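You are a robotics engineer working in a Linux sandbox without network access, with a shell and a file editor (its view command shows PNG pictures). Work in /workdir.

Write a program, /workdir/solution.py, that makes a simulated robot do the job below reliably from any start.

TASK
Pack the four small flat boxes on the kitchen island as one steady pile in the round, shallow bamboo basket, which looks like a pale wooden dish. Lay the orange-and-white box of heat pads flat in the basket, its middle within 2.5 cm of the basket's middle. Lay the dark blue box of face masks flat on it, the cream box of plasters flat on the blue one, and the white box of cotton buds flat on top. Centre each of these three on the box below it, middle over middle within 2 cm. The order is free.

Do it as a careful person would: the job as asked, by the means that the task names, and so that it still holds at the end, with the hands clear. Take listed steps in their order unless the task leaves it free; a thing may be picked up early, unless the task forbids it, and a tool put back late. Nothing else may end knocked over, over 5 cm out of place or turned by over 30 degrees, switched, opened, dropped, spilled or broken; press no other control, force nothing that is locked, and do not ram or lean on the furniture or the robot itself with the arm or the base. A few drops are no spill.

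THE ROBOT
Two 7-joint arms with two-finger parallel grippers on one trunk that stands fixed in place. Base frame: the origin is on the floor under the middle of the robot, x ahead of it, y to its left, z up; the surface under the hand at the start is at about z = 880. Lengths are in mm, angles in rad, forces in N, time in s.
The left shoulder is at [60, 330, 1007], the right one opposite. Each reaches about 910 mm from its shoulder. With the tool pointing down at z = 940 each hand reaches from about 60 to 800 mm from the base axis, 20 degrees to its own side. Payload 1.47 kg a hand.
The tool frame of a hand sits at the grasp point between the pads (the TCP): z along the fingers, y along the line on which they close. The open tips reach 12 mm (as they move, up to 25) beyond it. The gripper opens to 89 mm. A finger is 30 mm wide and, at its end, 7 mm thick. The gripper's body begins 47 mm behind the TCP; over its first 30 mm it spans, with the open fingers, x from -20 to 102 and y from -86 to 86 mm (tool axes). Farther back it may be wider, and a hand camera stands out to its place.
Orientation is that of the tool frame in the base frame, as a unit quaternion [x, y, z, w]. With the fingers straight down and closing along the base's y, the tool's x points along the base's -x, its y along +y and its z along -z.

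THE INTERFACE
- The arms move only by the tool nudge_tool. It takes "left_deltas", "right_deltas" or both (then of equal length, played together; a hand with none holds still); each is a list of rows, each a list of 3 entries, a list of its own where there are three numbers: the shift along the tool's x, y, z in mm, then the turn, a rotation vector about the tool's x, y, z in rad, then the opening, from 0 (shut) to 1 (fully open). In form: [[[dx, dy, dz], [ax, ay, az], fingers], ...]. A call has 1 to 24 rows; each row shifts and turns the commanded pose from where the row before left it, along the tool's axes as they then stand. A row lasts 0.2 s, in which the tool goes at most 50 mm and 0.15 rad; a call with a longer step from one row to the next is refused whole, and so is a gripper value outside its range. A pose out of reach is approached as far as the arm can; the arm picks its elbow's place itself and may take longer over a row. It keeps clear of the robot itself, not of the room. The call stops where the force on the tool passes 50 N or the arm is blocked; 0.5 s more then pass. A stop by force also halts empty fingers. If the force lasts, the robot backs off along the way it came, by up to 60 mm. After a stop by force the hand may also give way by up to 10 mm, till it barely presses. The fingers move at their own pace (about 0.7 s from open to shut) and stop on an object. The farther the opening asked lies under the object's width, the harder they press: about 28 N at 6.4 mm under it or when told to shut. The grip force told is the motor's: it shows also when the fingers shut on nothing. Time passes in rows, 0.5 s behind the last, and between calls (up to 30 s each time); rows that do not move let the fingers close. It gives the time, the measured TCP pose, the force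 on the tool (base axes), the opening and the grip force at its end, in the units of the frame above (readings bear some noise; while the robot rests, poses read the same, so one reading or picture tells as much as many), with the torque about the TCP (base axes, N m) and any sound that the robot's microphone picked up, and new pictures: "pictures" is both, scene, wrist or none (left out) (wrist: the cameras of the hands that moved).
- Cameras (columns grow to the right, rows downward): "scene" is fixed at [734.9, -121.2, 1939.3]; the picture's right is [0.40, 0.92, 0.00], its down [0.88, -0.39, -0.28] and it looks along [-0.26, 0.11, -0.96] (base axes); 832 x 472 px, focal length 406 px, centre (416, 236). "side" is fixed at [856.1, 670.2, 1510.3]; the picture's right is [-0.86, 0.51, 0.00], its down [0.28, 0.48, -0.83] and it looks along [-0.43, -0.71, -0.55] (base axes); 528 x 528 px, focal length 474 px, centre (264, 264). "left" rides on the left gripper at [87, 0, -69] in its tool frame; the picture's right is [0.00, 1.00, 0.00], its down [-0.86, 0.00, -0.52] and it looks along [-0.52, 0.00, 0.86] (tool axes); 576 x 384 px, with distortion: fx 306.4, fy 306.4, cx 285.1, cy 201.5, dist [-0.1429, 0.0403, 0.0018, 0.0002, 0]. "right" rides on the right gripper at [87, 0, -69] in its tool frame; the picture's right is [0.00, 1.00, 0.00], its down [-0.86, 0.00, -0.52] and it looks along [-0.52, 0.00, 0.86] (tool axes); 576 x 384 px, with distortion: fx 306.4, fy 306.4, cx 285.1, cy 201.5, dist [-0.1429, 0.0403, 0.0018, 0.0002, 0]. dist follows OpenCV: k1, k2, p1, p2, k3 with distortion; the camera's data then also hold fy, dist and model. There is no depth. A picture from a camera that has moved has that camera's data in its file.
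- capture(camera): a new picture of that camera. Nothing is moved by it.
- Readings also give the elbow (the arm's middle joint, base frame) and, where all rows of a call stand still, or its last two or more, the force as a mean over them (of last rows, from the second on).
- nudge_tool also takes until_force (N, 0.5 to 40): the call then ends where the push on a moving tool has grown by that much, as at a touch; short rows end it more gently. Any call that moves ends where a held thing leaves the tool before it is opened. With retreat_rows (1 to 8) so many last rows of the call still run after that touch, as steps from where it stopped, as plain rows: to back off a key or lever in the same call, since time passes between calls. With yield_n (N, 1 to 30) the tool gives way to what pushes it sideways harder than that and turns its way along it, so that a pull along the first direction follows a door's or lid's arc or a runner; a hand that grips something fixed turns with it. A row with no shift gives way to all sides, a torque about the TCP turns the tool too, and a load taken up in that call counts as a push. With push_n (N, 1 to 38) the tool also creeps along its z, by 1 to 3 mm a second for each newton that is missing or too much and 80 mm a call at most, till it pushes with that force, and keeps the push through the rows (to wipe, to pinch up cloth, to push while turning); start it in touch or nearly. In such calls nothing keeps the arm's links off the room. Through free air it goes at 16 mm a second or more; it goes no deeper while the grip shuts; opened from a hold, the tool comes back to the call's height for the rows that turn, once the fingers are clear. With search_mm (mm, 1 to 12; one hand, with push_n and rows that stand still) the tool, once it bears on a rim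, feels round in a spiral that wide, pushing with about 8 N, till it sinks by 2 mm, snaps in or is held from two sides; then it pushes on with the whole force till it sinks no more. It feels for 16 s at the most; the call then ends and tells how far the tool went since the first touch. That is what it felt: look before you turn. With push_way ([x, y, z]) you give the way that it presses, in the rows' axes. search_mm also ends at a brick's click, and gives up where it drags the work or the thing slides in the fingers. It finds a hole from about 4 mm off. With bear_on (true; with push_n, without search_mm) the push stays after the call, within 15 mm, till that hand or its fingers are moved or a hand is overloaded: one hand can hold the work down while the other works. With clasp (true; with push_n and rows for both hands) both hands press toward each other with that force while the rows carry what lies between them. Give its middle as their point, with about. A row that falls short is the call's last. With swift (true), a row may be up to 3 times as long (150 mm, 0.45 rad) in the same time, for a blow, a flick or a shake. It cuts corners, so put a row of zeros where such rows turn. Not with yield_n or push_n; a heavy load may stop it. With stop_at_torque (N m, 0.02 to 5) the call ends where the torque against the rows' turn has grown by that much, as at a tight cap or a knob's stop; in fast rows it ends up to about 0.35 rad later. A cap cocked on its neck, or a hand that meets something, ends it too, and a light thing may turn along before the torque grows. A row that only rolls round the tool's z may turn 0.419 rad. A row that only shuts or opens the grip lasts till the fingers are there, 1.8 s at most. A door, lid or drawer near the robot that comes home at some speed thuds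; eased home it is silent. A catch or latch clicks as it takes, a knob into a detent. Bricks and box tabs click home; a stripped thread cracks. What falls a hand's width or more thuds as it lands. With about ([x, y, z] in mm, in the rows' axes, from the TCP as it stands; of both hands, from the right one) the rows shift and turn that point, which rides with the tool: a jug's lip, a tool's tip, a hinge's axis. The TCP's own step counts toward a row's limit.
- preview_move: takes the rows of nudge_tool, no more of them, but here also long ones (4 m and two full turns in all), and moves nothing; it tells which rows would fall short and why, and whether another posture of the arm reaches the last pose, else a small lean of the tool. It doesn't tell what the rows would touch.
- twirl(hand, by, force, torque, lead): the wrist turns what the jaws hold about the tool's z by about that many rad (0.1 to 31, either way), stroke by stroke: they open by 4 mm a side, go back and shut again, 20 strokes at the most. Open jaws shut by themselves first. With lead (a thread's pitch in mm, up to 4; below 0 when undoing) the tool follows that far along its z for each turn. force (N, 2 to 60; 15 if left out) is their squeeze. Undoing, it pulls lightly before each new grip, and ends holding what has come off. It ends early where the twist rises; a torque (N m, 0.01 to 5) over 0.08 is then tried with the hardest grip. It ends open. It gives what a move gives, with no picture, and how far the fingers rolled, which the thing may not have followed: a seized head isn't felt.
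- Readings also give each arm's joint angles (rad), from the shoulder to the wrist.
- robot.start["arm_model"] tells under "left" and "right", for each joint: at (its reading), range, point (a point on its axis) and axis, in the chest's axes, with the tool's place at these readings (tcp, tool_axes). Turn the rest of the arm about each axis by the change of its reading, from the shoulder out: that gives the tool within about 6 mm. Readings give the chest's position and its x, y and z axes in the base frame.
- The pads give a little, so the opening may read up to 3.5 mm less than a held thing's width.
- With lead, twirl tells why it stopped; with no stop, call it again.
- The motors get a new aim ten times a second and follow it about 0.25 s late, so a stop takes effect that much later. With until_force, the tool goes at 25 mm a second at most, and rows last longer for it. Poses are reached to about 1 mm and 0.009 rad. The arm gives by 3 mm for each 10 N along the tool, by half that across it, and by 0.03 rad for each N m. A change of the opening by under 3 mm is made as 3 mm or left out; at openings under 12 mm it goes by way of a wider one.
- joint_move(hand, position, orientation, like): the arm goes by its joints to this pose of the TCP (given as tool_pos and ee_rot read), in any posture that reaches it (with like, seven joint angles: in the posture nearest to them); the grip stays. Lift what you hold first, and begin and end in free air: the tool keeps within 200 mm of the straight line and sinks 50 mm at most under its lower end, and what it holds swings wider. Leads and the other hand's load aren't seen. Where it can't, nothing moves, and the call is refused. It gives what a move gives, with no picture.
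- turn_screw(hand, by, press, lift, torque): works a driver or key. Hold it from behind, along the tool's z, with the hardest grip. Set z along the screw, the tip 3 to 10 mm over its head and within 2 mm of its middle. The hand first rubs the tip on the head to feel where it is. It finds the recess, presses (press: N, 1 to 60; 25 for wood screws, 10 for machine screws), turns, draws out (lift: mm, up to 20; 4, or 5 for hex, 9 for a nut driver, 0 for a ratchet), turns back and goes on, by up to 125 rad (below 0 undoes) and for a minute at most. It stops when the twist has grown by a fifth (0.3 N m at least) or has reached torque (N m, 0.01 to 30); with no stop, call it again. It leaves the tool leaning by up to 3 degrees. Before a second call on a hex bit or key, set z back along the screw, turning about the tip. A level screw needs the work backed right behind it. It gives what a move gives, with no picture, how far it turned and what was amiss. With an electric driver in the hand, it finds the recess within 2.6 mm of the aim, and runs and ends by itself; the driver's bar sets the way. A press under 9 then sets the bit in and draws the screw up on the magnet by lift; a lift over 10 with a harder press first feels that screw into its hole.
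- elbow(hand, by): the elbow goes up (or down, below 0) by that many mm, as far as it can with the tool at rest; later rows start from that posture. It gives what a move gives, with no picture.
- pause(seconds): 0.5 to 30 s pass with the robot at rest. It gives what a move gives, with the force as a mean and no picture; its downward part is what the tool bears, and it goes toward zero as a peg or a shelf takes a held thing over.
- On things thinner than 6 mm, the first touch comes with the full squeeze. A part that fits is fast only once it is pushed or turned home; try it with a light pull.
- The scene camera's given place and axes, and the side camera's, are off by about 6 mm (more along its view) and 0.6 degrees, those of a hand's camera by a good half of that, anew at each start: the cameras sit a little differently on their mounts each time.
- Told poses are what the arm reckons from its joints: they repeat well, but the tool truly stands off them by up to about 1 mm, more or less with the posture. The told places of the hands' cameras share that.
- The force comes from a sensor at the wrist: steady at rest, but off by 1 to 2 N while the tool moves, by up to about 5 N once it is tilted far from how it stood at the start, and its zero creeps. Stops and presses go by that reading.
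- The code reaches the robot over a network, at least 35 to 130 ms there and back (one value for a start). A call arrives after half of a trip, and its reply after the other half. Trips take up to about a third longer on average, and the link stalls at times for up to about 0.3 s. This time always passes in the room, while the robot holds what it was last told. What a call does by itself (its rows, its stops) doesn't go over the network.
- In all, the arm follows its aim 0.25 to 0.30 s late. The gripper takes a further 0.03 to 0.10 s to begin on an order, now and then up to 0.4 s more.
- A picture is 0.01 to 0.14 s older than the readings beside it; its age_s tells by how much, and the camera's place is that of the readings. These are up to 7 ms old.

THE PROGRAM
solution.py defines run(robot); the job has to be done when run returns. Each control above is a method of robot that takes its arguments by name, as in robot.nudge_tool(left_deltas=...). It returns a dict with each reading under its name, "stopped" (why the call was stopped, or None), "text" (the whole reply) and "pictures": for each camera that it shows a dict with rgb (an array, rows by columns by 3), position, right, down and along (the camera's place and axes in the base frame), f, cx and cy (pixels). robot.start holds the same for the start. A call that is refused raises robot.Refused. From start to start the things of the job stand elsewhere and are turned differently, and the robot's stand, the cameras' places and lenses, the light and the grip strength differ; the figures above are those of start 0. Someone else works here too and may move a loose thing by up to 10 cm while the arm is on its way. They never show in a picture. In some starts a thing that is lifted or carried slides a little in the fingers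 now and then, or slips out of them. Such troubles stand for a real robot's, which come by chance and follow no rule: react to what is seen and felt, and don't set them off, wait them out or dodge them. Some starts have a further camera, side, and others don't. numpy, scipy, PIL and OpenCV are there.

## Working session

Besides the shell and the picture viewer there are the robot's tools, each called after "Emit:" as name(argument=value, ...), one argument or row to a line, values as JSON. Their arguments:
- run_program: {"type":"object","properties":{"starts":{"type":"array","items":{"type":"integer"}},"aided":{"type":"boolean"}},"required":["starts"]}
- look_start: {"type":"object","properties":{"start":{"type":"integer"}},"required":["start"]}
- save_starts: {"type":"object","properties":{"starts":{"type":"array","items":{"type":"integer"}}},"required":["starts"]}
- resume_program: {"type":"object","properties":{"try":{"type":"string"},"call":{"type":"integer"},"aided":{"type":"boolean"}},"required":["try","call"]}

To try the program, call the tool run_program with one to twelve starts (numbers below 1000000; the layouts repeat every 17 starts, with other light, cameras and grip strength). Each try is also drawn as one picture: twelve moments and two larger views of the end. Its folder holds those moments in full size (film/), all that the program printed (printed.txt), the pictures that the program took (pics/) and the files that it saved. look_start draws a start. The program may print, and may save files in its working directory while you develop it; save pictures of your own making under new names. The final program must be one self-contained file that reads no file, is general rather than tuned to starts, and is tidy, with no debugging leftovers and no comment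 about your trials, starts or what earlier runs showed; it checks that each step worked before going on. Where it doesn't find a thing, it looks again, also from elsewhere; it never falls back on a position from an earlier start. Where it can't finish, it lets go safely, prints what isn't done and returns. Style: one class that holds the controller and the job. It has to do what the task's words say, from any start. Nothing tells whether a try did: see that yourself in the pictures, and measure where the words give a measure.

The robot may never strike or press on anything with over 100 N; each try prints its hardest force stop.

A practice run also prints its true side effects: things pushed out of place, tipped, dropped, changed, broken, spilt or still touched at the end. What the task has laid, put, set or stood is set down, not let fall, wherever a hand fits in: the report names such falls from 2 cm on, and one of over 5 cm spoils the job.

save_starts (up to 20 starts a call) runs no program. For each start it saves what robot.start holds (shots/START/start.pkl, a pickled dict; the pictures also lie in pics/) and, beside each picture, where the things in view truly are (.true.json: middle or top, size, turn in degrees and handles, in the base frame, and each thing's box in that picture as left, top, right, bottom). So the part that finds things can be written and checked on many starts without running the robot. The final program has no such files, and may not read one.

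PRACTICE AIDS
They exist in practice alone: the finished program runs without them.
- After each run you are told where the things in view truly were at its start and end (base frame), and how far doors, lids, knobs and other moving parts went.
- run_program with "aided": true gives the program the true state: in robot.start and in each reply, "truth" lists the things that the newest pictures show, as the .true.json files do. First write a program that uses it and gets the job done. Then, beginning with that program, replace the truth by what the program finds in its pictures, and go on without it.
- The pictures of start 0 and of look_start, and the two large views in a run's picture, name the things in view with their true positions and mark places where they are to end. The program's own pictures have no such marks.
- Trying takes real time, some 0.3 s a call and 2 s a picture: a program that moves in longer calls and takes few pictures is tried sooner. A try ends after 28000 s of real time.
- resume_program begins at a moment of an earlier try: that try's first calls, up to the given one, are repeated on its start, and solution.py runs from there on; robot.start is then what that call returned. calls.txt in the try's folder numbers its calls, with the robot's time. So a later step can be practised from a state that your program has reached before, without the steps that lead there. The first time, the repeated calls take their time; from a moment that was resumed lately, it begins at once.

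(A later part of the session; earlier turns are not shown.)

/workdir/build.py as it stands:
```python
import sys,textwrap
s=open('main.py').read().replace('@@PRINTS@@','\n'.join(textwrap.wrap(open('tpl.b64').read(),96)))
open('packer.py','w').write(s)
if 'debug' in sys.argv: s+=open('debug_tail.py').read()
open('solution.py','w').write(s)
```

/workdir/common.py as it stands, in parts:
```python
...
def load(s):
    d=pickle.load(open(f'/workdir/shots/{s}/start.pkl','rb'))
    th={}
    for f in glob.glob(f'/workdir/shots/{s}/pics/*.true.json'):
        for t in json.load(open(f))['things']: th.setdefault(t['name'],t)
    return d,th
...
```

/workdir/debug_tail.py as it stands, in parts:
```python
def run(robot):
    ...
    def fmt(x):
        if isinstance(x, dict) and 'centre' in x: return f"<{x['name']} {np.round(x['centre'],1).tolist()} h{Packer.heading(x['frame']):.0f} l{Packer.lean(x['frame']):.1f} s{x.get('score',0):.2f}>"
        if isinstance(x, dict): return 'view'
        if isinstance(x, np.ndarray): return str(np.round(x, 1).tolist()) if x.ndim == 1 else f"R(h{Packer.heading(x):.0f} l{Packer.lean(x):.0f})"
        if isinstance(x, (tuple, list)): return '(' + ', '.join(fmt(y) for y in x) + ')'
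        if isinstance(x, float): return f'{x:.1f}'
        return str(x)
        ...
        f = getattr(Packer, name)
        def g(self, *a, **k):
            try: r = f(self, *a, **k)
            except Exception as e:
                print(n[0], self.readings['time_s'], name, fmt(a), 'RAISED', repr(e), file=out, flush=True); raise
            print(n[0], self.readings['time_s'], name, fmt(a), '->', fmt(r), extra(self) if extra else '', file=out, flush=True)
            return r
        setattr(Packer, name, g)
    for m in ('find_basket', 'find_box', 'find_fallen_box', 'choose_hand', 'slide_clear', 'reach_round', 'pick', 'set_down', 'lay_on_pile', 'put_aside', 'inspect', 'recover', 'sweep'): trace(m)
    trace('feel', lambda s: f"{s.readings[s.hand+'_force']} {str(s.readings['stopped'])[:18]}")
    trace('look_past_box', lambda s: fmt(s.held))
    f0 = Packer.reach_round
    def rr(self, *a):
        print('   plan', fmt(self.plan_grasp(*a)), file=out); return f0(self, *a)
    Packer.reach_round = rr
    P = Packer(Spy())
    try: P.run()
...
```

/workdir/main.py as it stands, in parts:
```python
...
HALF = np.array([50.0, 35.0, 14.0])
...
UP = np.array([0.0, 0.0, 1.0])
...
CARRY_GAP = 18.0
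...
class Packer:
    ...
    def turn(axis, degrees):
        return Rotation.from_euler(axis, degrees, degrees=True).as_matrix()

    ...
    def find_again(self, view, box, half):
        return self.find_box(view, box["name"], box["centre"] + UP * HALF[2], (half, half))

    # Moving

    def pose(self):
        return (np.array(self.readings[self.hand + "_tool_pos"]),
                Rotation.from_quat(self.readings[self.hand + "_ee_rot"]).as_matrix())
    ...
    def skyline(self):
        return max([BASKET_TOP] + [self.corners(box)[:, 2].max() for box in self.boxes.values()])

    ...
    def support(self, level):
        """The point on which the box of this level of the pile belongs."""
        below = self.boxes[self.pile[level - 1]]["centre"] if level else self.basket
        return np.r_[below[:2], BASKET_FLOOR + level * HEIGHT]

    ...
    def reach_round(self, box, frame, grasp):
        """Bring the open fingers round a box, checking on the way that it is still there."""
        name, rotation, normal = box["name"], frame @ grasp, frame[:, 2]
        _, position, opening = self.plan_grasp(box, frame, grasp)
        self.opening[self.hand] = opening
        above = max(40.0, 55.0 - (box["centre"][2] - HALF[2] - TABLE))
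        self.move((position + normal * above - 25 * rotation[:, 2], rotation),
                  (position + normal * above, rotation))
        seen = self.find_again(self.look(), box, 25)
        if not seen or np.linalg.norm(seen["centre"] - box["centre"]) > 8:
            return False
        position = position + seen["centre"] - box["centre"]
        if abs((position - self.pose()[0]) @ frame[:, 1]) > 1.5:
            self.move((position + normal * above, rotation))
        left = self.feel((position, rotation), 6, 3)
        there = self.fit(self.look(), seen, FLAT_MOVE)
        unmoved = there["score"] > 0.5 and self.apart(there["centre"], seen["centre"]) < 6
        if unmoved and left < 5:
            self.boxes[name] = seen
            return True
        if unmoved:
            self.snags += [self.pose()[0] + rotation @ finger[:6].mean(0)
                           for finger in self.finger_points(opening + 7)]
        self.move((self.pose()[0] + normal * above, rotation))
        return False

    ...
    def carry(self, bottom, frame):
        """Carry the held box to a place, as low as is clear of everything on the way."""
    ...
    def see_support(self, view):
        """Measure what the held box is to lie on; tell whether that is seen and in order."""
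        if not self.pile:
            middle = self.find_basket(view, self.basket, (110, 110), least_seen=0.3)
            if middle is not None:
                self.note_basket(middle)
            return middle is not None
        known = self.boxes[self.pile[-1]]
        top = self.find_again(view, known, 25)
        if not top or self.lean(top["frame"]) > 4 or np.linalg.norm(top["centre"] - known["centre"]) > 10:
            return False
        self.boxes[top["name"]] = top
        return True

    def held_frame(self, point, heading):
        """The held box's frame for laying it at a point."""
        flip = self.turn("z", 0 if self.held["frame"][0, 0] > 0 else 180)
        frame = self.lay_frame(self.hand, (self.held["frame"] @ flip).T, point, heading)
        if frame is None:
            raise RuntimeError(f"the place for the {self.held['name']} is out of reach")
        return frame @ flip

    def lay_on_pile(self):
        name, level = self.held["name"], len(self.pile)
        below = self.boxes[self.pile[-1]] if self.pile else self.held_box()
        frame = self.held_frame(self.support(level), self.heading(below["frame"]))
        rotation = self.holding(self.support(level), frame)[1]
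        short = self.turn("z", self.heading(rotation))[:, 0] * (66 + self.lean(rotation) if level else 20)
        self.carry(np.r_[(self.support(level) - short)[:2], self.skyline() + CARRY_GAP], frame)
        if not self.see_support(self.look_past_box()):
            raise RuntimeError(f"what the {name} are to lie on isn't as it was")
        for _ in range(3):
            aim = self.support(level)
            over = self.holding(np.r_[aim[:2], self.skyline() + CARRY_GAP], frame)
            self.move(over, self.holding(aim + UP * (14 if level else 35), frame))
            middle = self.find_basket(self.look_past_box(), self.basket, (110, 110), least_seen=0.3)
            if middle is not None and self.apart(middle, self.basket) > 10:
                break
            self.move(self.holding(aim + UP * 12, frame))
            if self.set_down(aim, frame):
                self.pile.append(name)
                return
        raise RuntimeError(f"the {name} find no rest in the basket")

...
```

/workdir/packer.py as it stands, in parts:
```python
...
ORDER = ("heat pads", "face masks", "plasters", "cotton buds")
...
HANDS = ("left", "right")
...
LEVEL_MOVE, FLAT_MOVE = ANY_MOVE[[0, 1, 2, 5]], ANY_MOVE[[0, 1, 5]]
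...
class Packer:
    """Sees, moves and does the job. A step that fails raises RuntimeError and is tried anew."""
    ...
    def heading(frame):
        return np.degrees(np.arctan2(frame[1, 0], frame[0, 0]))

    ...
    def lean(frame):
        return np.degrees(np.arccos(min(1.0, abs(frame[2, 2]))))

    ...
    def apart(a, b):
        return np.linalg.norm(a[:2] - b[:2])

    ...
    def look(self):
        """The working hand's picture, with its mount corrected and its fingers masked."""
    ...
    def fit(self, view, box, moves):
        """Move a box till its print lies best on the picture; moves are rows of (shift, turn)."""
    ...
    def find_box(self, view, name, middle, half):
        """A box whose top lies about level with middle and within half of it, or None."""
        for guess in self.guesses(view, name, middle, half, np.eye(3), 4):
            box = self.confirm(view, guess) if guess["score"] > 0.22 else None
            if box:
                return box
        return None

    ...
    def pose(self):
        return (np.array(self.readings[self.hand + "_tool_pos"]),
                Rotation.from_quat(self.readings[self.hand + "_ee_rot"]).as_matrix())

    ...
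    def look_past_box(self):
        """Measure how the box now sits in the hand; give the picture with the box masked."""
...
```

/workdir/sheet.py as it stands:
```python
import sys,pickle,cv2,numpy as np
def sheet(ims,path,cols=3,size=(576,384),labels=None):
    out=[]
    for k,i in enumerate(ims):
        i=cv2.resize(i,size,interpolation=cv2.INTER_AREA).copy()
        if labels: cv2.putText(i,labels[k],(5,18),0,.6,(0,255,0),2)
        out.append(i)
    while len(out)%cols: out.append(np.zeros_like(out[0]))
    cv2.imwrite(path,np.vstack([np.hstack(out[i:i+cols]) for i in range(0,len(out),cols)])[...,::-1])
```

View /workdir/runs/008_start11/film.png

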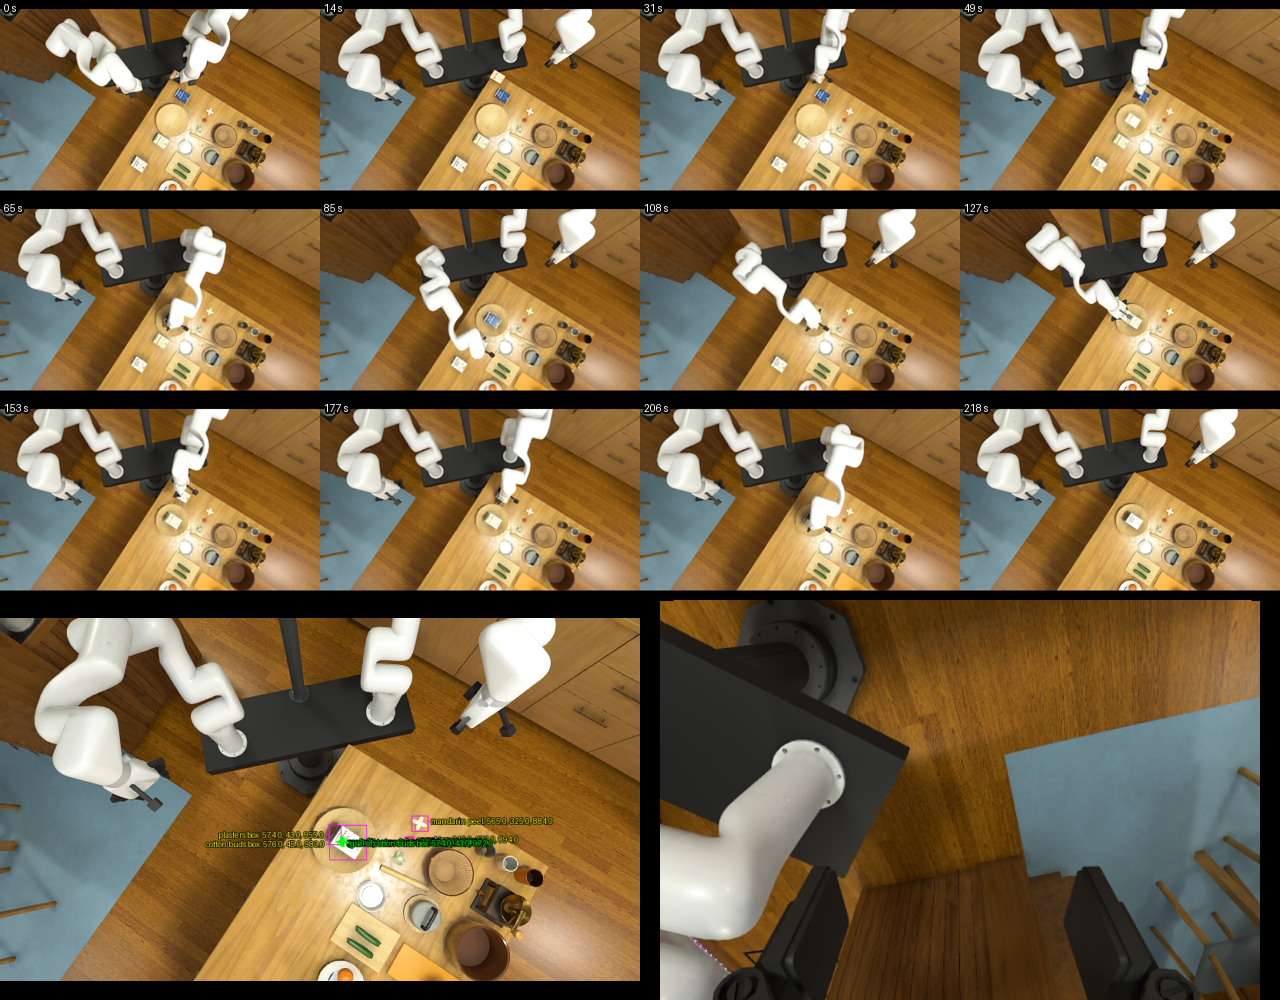

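```bash
cd /workdir && grep -h "look_past_box\|feel\|find_box (view, [a-z ]*, \[[0-9., -]*\], (100" runs/008_start0/trace.txt runs/008_start15/trace.txt | cut -c1-200
cat > show.py <<'E'
import sys,pickle,numpy as np
from sheet import sheet
start,log=pickle.load(open(sys.argv[1]+'/shots.pkl','rb'))
idx=[int(a) for a in sys.argv[2:]]
if not idx:
    for i,(k,r,rd,held,p) in enumerate(log): print(i,rd['time_s'],list(r['pictures']),held and held['name'],p)
else:
    sheet([list(log[i][1]['pictures'].values())[0]['rgb'] for i in idx],'viz/show.png',labels=[f"{i} t={log[i][2]['time_s']}" for i in idx],cols=min(3,len(idx)))
E
python3 show.py runs/008_start11 | tr '\n' ';'
```

```text
13 30.5 feel (([427.0, 231.2, 901.7], R(h45 l0)), 6, 3) -> 0.3 [0.5, -0.2, -0.1] None
17 36.0 look_past_box () -> view <heat pads [-4.3, 1.0, 12.3] h-0 l1.2 s0.00>
19 37.9 look_past_box () -> view <heat pads [-4.0, 0.7, 12.2] h-0 l0.9 s0.00>
21 41.3 feel (([590.2, -3.3, 902.2], R(h45 l1)), 3, 13.0) -> 5.7 [0.4, 0.1, 0.4] stopped in row 7 (
25 45.0 find_box (view, heat pads, [588.8, -6.3, 909.7], (100, 100)) -> <heat pads [591.7, -3.6, 899.0] h45 l0.0 s0.96> 
30 53.3 feel (([315.4, 124.7, 901.7], R(h45 l0)), 6, 3) -> 0.1 [0.3, -0.2, -0.1] None
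34 59.0 look_past_box () -> view <face masks [-1.9, -0.2, 10.9] h0 l0.8 s0.00>
36 61.5 look_past_box () -> view <face masks [-1.4, -0.2, 10.6] h-0 l0.7 s0.00>
38 64.8 feel (([591.6, -2.3, 928.6], R(h45 l1)), 3, 13.0) -> 6.7 [0.5, 0.1, 0.4] stopped in row 7 (
42 68.8 find_box (view, face masks, [590.7, -3.5, 938.7], (100, 100)) -> <face masks [591.9, -2.8, 927.0] h45 l0.0 s0.98> 
48 82.2 feel (([745.5, -119.7, 904.6], R(h45 l12)), 6, 3) -> 1.1 [-0.1, 0.0, -0.1] None
52 87.6 look_past_box () -> view <plasters [-5.6, 0.2, 14.6] h-0 l12.9 s0.00>
54 91.3 look_past_box () -> view <plasters [-5.5, 0.1, 14.4] h0 l12.8 s0.00>
56 96.2 feel (([592.8, -1.6, 961.3], R(h45 l13)), 3, 13.0) -> 6.2 [0.3, 0.2, 0.8] stopped in row 8 (
60 100.1 find_box (view, plasters, [591.8, -2.9, 966.1], (100, 100)) -> <plasters [593.1, -2.3, 955.0] h45 l0.0 s0.97> 
65 108.9 feel (([755.0, -345.6, 903.3], R(h45 l6)), 6, 3) -> 0.8 [-0.3, 0.1, 0.1] None
70 116.6 look_past_box () -> view <cotton buds [-4.1, 0.1, 14.2] h0 l7.5 s0.00>
72 120.2 look_past_box () -> view <cotton buds [-4.0, 0.2, 13.8] h0 l7.4 s0.00>
74 125.0 feel (([593.9, -1.3, 988.2], R(h45 l7)), 3, 13.0) -> 6.4 [-0.2, -0.2, 0.9] stopped in row 7 (
78 128.9 find_box (view, cotton buds, [592.7, -2.4, 994.3], (100, 100)) -> <cotton buds [594.7, -1.4, 983.0] h45 l0.0 s0.96> 
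12 28.3 feel (([371.1, 174.8, 901.7], R(h45 l0)), 6, 3) -> 0.5 [-0.1, -0.1, -0.1] None
16 33.6 look_past_box () -> view <heat pads [-3.6, 0.4, 11.1] h-0 l1.4 s0.00>
18 36.7 look_past_box () -> view <heat pads [-4.0, 0.4, 10.8] h0 l1.6 s0.00>
20 41.2 feel (([590.3, 66.4, 900.9], R(h45 l2)), 3, 13.0) -> 7.4 [0.0, 0.2, 0.2] stopped in row 7 (
24 44.8 find_box (view, heat pads, [588.2, 63.4, 911.4], (100, 100)) -> <heat pads [591.0, 66.0, 899.0] h45 l0.0 s0.96> 
29 52.9 feel (([464.9, 348.2, 901.7], R(h45 l0)), 6, 3) -> 1.1 [-0.2, 0.3, 0.0] None
33 59.1 look_past_box () -> view <face masks [-0.5, 0.0, 13.4] h-0 l0.4 s0.00>
35 61.3 look_past_box () -> view <face masks [-0.8, 0.1, 13.8] h0 l0.3 s0.00>
37 64.3 feel (([591.0, 66.6, 931.8], R(h45 l0)), 3, 13.0) -> 6.9 [-0.5, -0.1, 0.0] stopped in row 7 (
41 67.8 find_box (view, face masks, [591.0, 65.9, 938.9], (100, 100)) -> <face masks [592.2, 66.4, 927.0] h45 l0.0 s0.98> 
47 81.6 feel (([861.3, -153.1, 907.6], R(h44 l42)), 6, 3) -> 1.1 [-0.4, 1.1, 0.3] None
51 88.2 look_past_box () -> view <plasters [-9.1, 0.1, 12.7] h-0 l38.0 s0.00>
53 90.6 look_past_box () -> view <plasters [-8.0, 0.3, 12.6] h-0 l35.1 s0.00>
56 96.0 feel (([591.5, 66.1, 960.9], R(h45 l35)), 3, 13.0) -> 14.5 [-0.7, 0.3, 1.2] stopped in row 3 (
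57 96.0 look_past_box () -> view <plasters [-8.0, 0.3, 12.6] h-0 l35.1 s0.00>
61 101.2 find_box (view, plasters, [592.0, 66.7, 974.5], (100, 100)) -> <plasters [589.0, 63.8, 955.0] h45 l0.0 s0.97> 
66 109.7 feel (([748.1, -225.4, 903.3], R(h45 l6)), 6, 3) -> 0.8 [-0.6, 0.0, 0.5] None
70 115.8 look_past_box () -> view <cotton buds [-4.6, 0.1, 11.6] h0 l8.2 s0.00>
72 119.3 look_past_box () -> view <cotton buds [-4.4, -0.2, 11.6] h0 l8.0 s0.00>
74 123.9 feel (([591.2, 65.3, 986.1], R(h45 l8)), 3, 13.0) -> 7.4 [-0.5, 0.4, 1.3] stopped in row 8 (
78 127.6 find_box (view, cotton buds, [588.8, 63.2, 995.4], (100, 100)) -> <cotton buds [591.4, 64.7, 983.0] h45 l0.0 s0.96> 
0 14.0 ['scene'] None 0;1 20.9 ['left'] None 0;2 23.7 ['left'] None 0;3 26.1 ['left'] None 0;4 29.3 ['left'] None 0;5 35.5 ['left'] heat pads 0;6 38.6 ['left'] heat pads 0;7 46.8 ['left'] None 1;8 49.3 ['left'] None 1;9 51.4 ['left'] None 1;10 54.5 ['left'] None 1;11 59.5 ['left'] face masks 1;12 61.6 ['left'] face masks 1;13 69.2 ['left'] None 2;14 76.8 ['right'] None 2;15 79.0 ['right'] None 2;16 87.8 ['right'] None 2;17 89.8 ['right'] None 2;18 93.0 ['right'] None 2;19 98.2 ['right'] plasters 2;20 101.7 ['right'] plasters 2;21 110.3 ['right'] None 3;22 113.8 ['right'] None 3;23 116.0 ['right'] None 3;24 119.2 ['right'] None 3;25 125.8 ['right'] cotton buds 3;26 125.8 ['scene'] cotton buds 3;27 132.0 ['right'] cotton buds 3;28 143.7 ['scene'] None 3;29 150.2 ['left'] None 3;30 152.7 ['left'] None 3;31 154.8 ['left'] None 3;32 158.0 ['left'] None 3;33 163.6 ['left'] cotton buds 3;34 163.6 ['scene'] cotton buds 3;35 170.7 ['left'] cotton buds 3;36 182.3 ['scene'] None 3;37 189.1 ['left'] None 3;38 191.4 ['left'] None 3;39 193.4 ['left'] None 3;40 196.6 ['left'] None 3;41 202.0 ['left'] cotton buds 3;42 205.7 ['left']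 cotton buds 3;43 213.8 ['left'] None 4;44 217.8 ['scene'] None 4;
```

```bash
cd /workdir && python3 show.py runs/008_start11 11 19 25 33 41 5
```

```text
(no output)
```

View /workdir/viz/show.png

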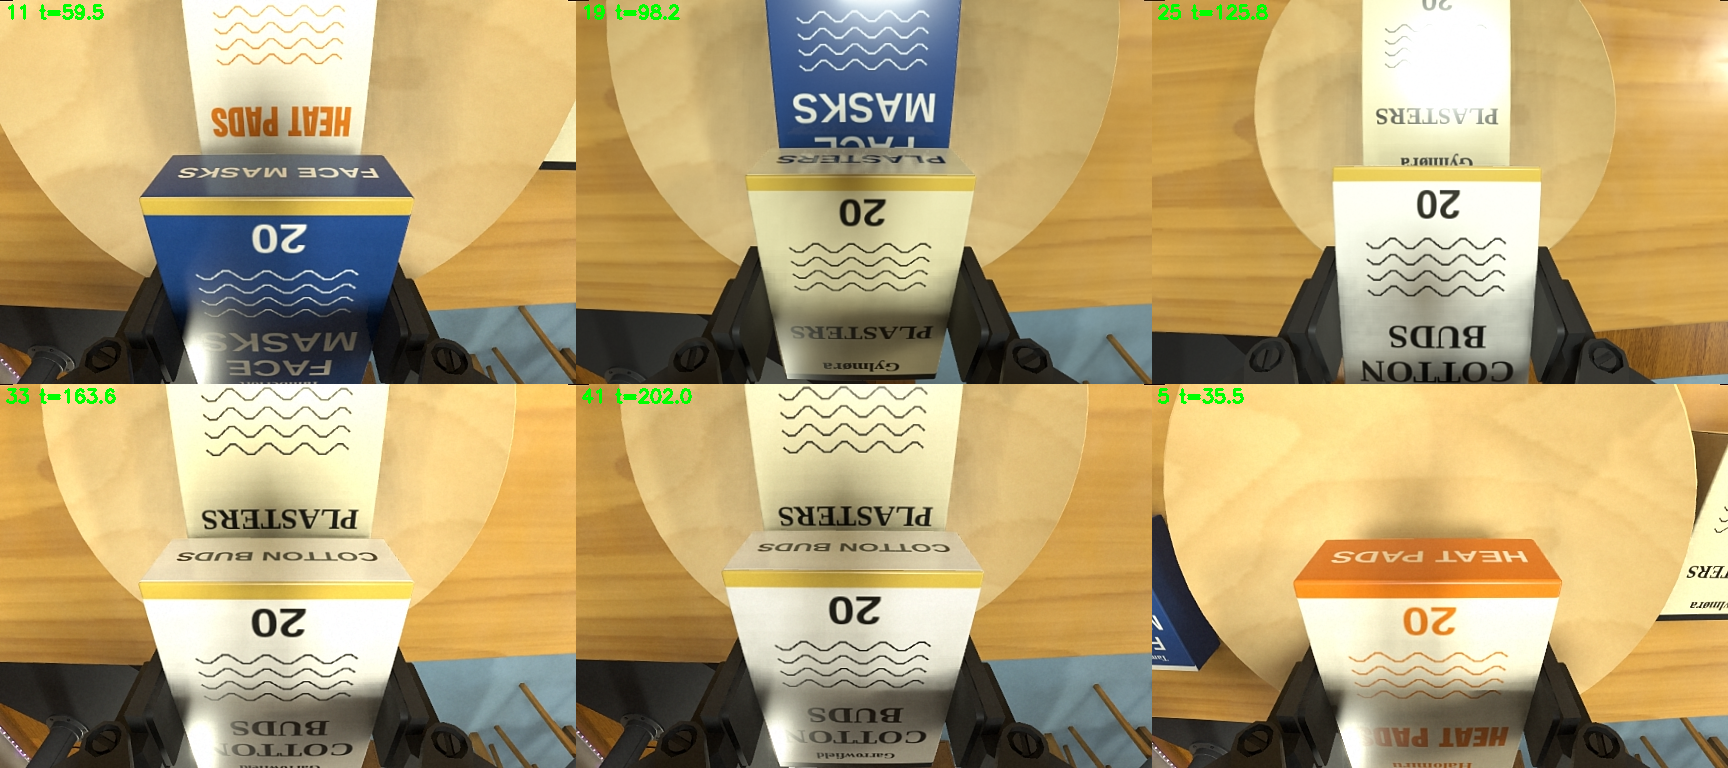

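```bash
cd /workdir && cat > offline.py <<'E'
import pickle, numpy as np, importlib
import packer
from packer import *
class Fake:
    Refused=ValueError
    def __init__(s,start): s.start=start; s.reply=None
    def capture(s,camera): return s.reply
def replay(run):
    """yields (i, P, view, held, level) for each picture of a run"""
    start,log=pickle.load(open(run+'/shots.pkl','rb'))
    R=Fake(start); P=Packer(R)
    for i,(k,r,rd,held,p) in enumerate(log):
        cam=list(r['pictures'])[0]; R.reply=r; P.readings=rd; P.held=held and dict(held)
        if cam in HANDS:
            P.hand=cam
            view=P.look_past_box() if held else P.look()
        else: view=P.capture(cam)
        yield i,P,view,held,p
def fmt(x):
    if x is None: return 'None'
    return f"<{x['name']} {np.round(x['centre'],1).tolist()} h{Packer.heading(x['frame']):.0f} l{Packer.lean(x['frame']):.1f} s{x.get('score',0):.2f}>"
E
cat > t_peek.py <<'E'
from offline import *
import sys
for run,basket in (('runs/008_start11',(569,40)),('runs/008_start0',(587,-7)),('runs/008_start15',(587,64))):
    known=None
    for i,P,view,held,p in replay(run):
        P.basket=np.r_[basket,924.]
        if not view['close'] or not p: continue
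        if not held:
            b=P.find_box(view,ORDER[p-1],np.r_[basket,885+28*p],(30,30))
            if b and b['score']>.9: known=b
        elif P.apart(P.pose()[0],P.basket)<130:
            f=P.fit(view,known,FLAT_MOVE)
            wrong=[P.fit(view,dict(known,centre=known['centre']+d),FLAT_MOVE)['score'] for d in ((30,0,0),(0,30,0),(-20,-20,0),(20,20,0),(15,-15,0))]
            print(run[-7:],i,fmt(known),fmt(f),np.round(wrong,2))
E
python3 t_peek.py
```

```text
start11 11 <heat pads [569.4, 42.4, 899.0] h44 l0.0 s0.97> <heat pads [570.8, 41.9, 899.0] h44 l0.0 s0.88> [0.17 0.17 0.07 0.26 0.36]
start11 12 <heat pads [569.4, 42.4, 899.0] h44 l0.0 s0.97> <heat pads [569.4, 42.4, 899.0] h44 l0.0 s0.00> [ 0.11 -0.03  0.   -0.05  0.19]
start11 19 <face masks [573.8, 41.0, 927.0] h44 l0.0 s0.99> <face masks [572.3, 41.0, 927.0] h44 l0.0 s0.78> [0.18 0.16 0.25 0.31 0.25]
start11 20 <face masks [573.8, 41.0, 927.0] h44 l0.0 s0.99> <face masks [573.8, 41.0, 927.0] h44 l0.0 s0.00> [0.29 0.24 0.   0.31 0.06]
start11 25 <plasters [574.2, 42.8, 955.0] h44 l0.0 s0.97> <plasters [573.9, 42.3, 955.0] h44 l0.0 s0.56> [ 0.11  0.18 -0.    0.22  0.21]
start11 33 <plasters [573.6, 43.7, 955.0] h44 l0.0 s0.97> <plasters [573.9, 42.6, 955.0] h44 l0.0 s0.82> [0.33 0.23 0.03 0.35 0.35]
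start11 41 <plasters [573.7, 43.5, 955.0] h44 l0.0 s0.96> <plasters [573.6, 42.7, 955.0] h44 l0.0 s0.80> [0.35 0.27 0.02 0.35 0.33]
start11 42 <plasters [573.7, 43.5, 955.0] h44 l0.0 s0.96> <plasters [573.7, 43.5, 955.0] h44 l0.0 s0.00> [0.34 0.23 0.   0.11 0.05]
_start0 11 <heat pads [591.7, -3.6, 899.0] h45 l0.0 s0.96> <heat pads [590.5, -3.0, 899.0] h45 l0.0 s0.90> [0.21 0.21 0.06 0.32 0.35]
_start0 12 <heat pads [591.7, -3.6, 899.0] h45 l0.0 s0.96> <heat pads [591.7, -3.6, 899.0] h45 l0.0 s0.00> [-0.08 -0.03  0.   -0.03  0.22]
_start0 17 <face masks [594.0, -3.3, 927.0] h45 l0.0 s0.98> <face masks [591.4, -3.3, 927.0] h45 l0.0 s0.81> [0.17 0.17 0.24 0.34 0.27]
_start0 18 <face masks [594.0, -3.3, 927.0] h45 l0.0 s0.98> <face masks [594.0, -3.3, 927.0] h45 l0.0 s0.00> [0.27 0.27 0.   0.19 0.18]
_start0 23 <plasters [593.1, -2.3, 955.0] h45 l0.0 s0.97> <plasters [592.5, -2.9, 955.0] h45 l0.0 s0.76> [ 0.24  0.22 -0.02  0.3   0.36]
_start0 24 <plasters [593.1, -2.3, 955.0] h45 l0.0 s0.97> <plasters [593.1, -2.3, 955.0] h45 l0.0 s0.00> [ 0.29  0.24  0.   -0.02  0.01]
start15 11 <heat pads [591.0, 66.0, 899.0] h45 l0.0 s0.96> <heat pads [590.6, 66.0, 899.0] h45 l0.0 s0.92> [0.2  0.17 0.11 0.31 0.37]
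start15 12 <heat pads [591.0, 66.0, 899.0] h45 l0.0 s0.96> <heat pads [589.4, 66.1, 899.0] h45 l0.0 s0.00> [-0.01 -0.06  0.   -0.01  0.08]
start15 17 <face masks [592.2, 66.4, 927.0] h45 l0.0 s0.98> <face masks [592.2, 66.4, 927.0] h45 l0.0 s0.85> [0.1  0.1  0.07 0.01 0.31]
start15 18 <face masks [592.2, 66.4, 927.0] h45 l0.0 s0.98> <face masks [592.2, 66.4, 927.0] h45 l0.0 s0.00> [0.09 0.08 0.   0.23 0.02]
start15 19 <face masks [592.2, 66.4, 927.0] h45 l0.0 s0.98> <face masks [592.2, 66.4, 927.0] h45 l0.0 s0.00> [0.11 0.26 0.   0.3  0.13]
start15 24 <plasters [589.0, 63.8, 955.0] h45 l0.0 s0.97> <plasters [589.1, 63.5, 955.0] h45 l0.0 s0.79> [0.25 0.22 0.03 0.31 0.32]
start15 25 <plasters [589.0, 63.8, 955.0] h45 l0.0 s0.97> <plasters [589.0, 63.8, 955.0] h45 l0.0 s0.00> [0.17 0.28 0.   0.06 0.02]
```

```bash
cd /workdir && python3 - <<'E'
s=open('main.py').read()
s=s.replace('''        return self.find_box(view, box["name"], box["centre"] + UP * HALF[2], (half, half))
''','''        return self.find_box(view, box["name"], box["centre"] + UP * HALF[2], (half, half))

    def still_there(self, view, box):
        seen = self.fit(view, box, FLAT_MOVE)
        return seen["score"] > 0.45 and self.apart(seen["centre"], box["centre"]) < 6
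''')
s=s.replace('''        there = self.fit(self.look(), seen, FLAT_MOVE)
        unmoved = there["score"] > 0.5 and self.apart(there["centre"], seen["centre"]) < 6
''','''        unmoved = self.still_there(self.look(), seen)
''')
a=s.index('        known = self.boxes[self.pile[-1]]\n        top = self.find_again(view, known, 25)')
b=s.index('    def held_frame')
s=s[:a]+'''        return self.still_there(view, self.boxes[self.pile[-1]])

'''+s[b:]
s=s.replace('''        short = self.turn("z", self.heading(rotation))[:, 0] * (66 + self.lean(rotation) if level else 20)
        self.carry(np.r_[(self.support(level) - short)[:2], self.skyline() + CARRY_GAP], frame)
        if not self.see_support(self.look_past_box()):
            raise RuntimeError(f"what the {name} are to lie on isn't as it was")
''','''        for distance in (66, 90, 50) if level else (20, 50):
            short = self.turn("z", self.heading(rotation))[:, 0] * (distance + self.lean(rotation))
            self.carry(np.r_[(self.support(level) - short)[:2], self.skyline() + CARRY_GAP], frame)
            if self.see_support(self.look_past_box()):
                break
        else:
            raise RuntimeError(f"what the {name} are to lie on isn't as it was")
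''')
open('main.py','w').write(s)
d=open('debug_tail.py').read()
d=d.replace("'inspect', 'recover', 'sweep')","'inspect', 'recover', 'sweep', 'still_there')")
open('debug_tail.py','w').write(d)
E
python3 build.py debug
```

```text
(no output)
```

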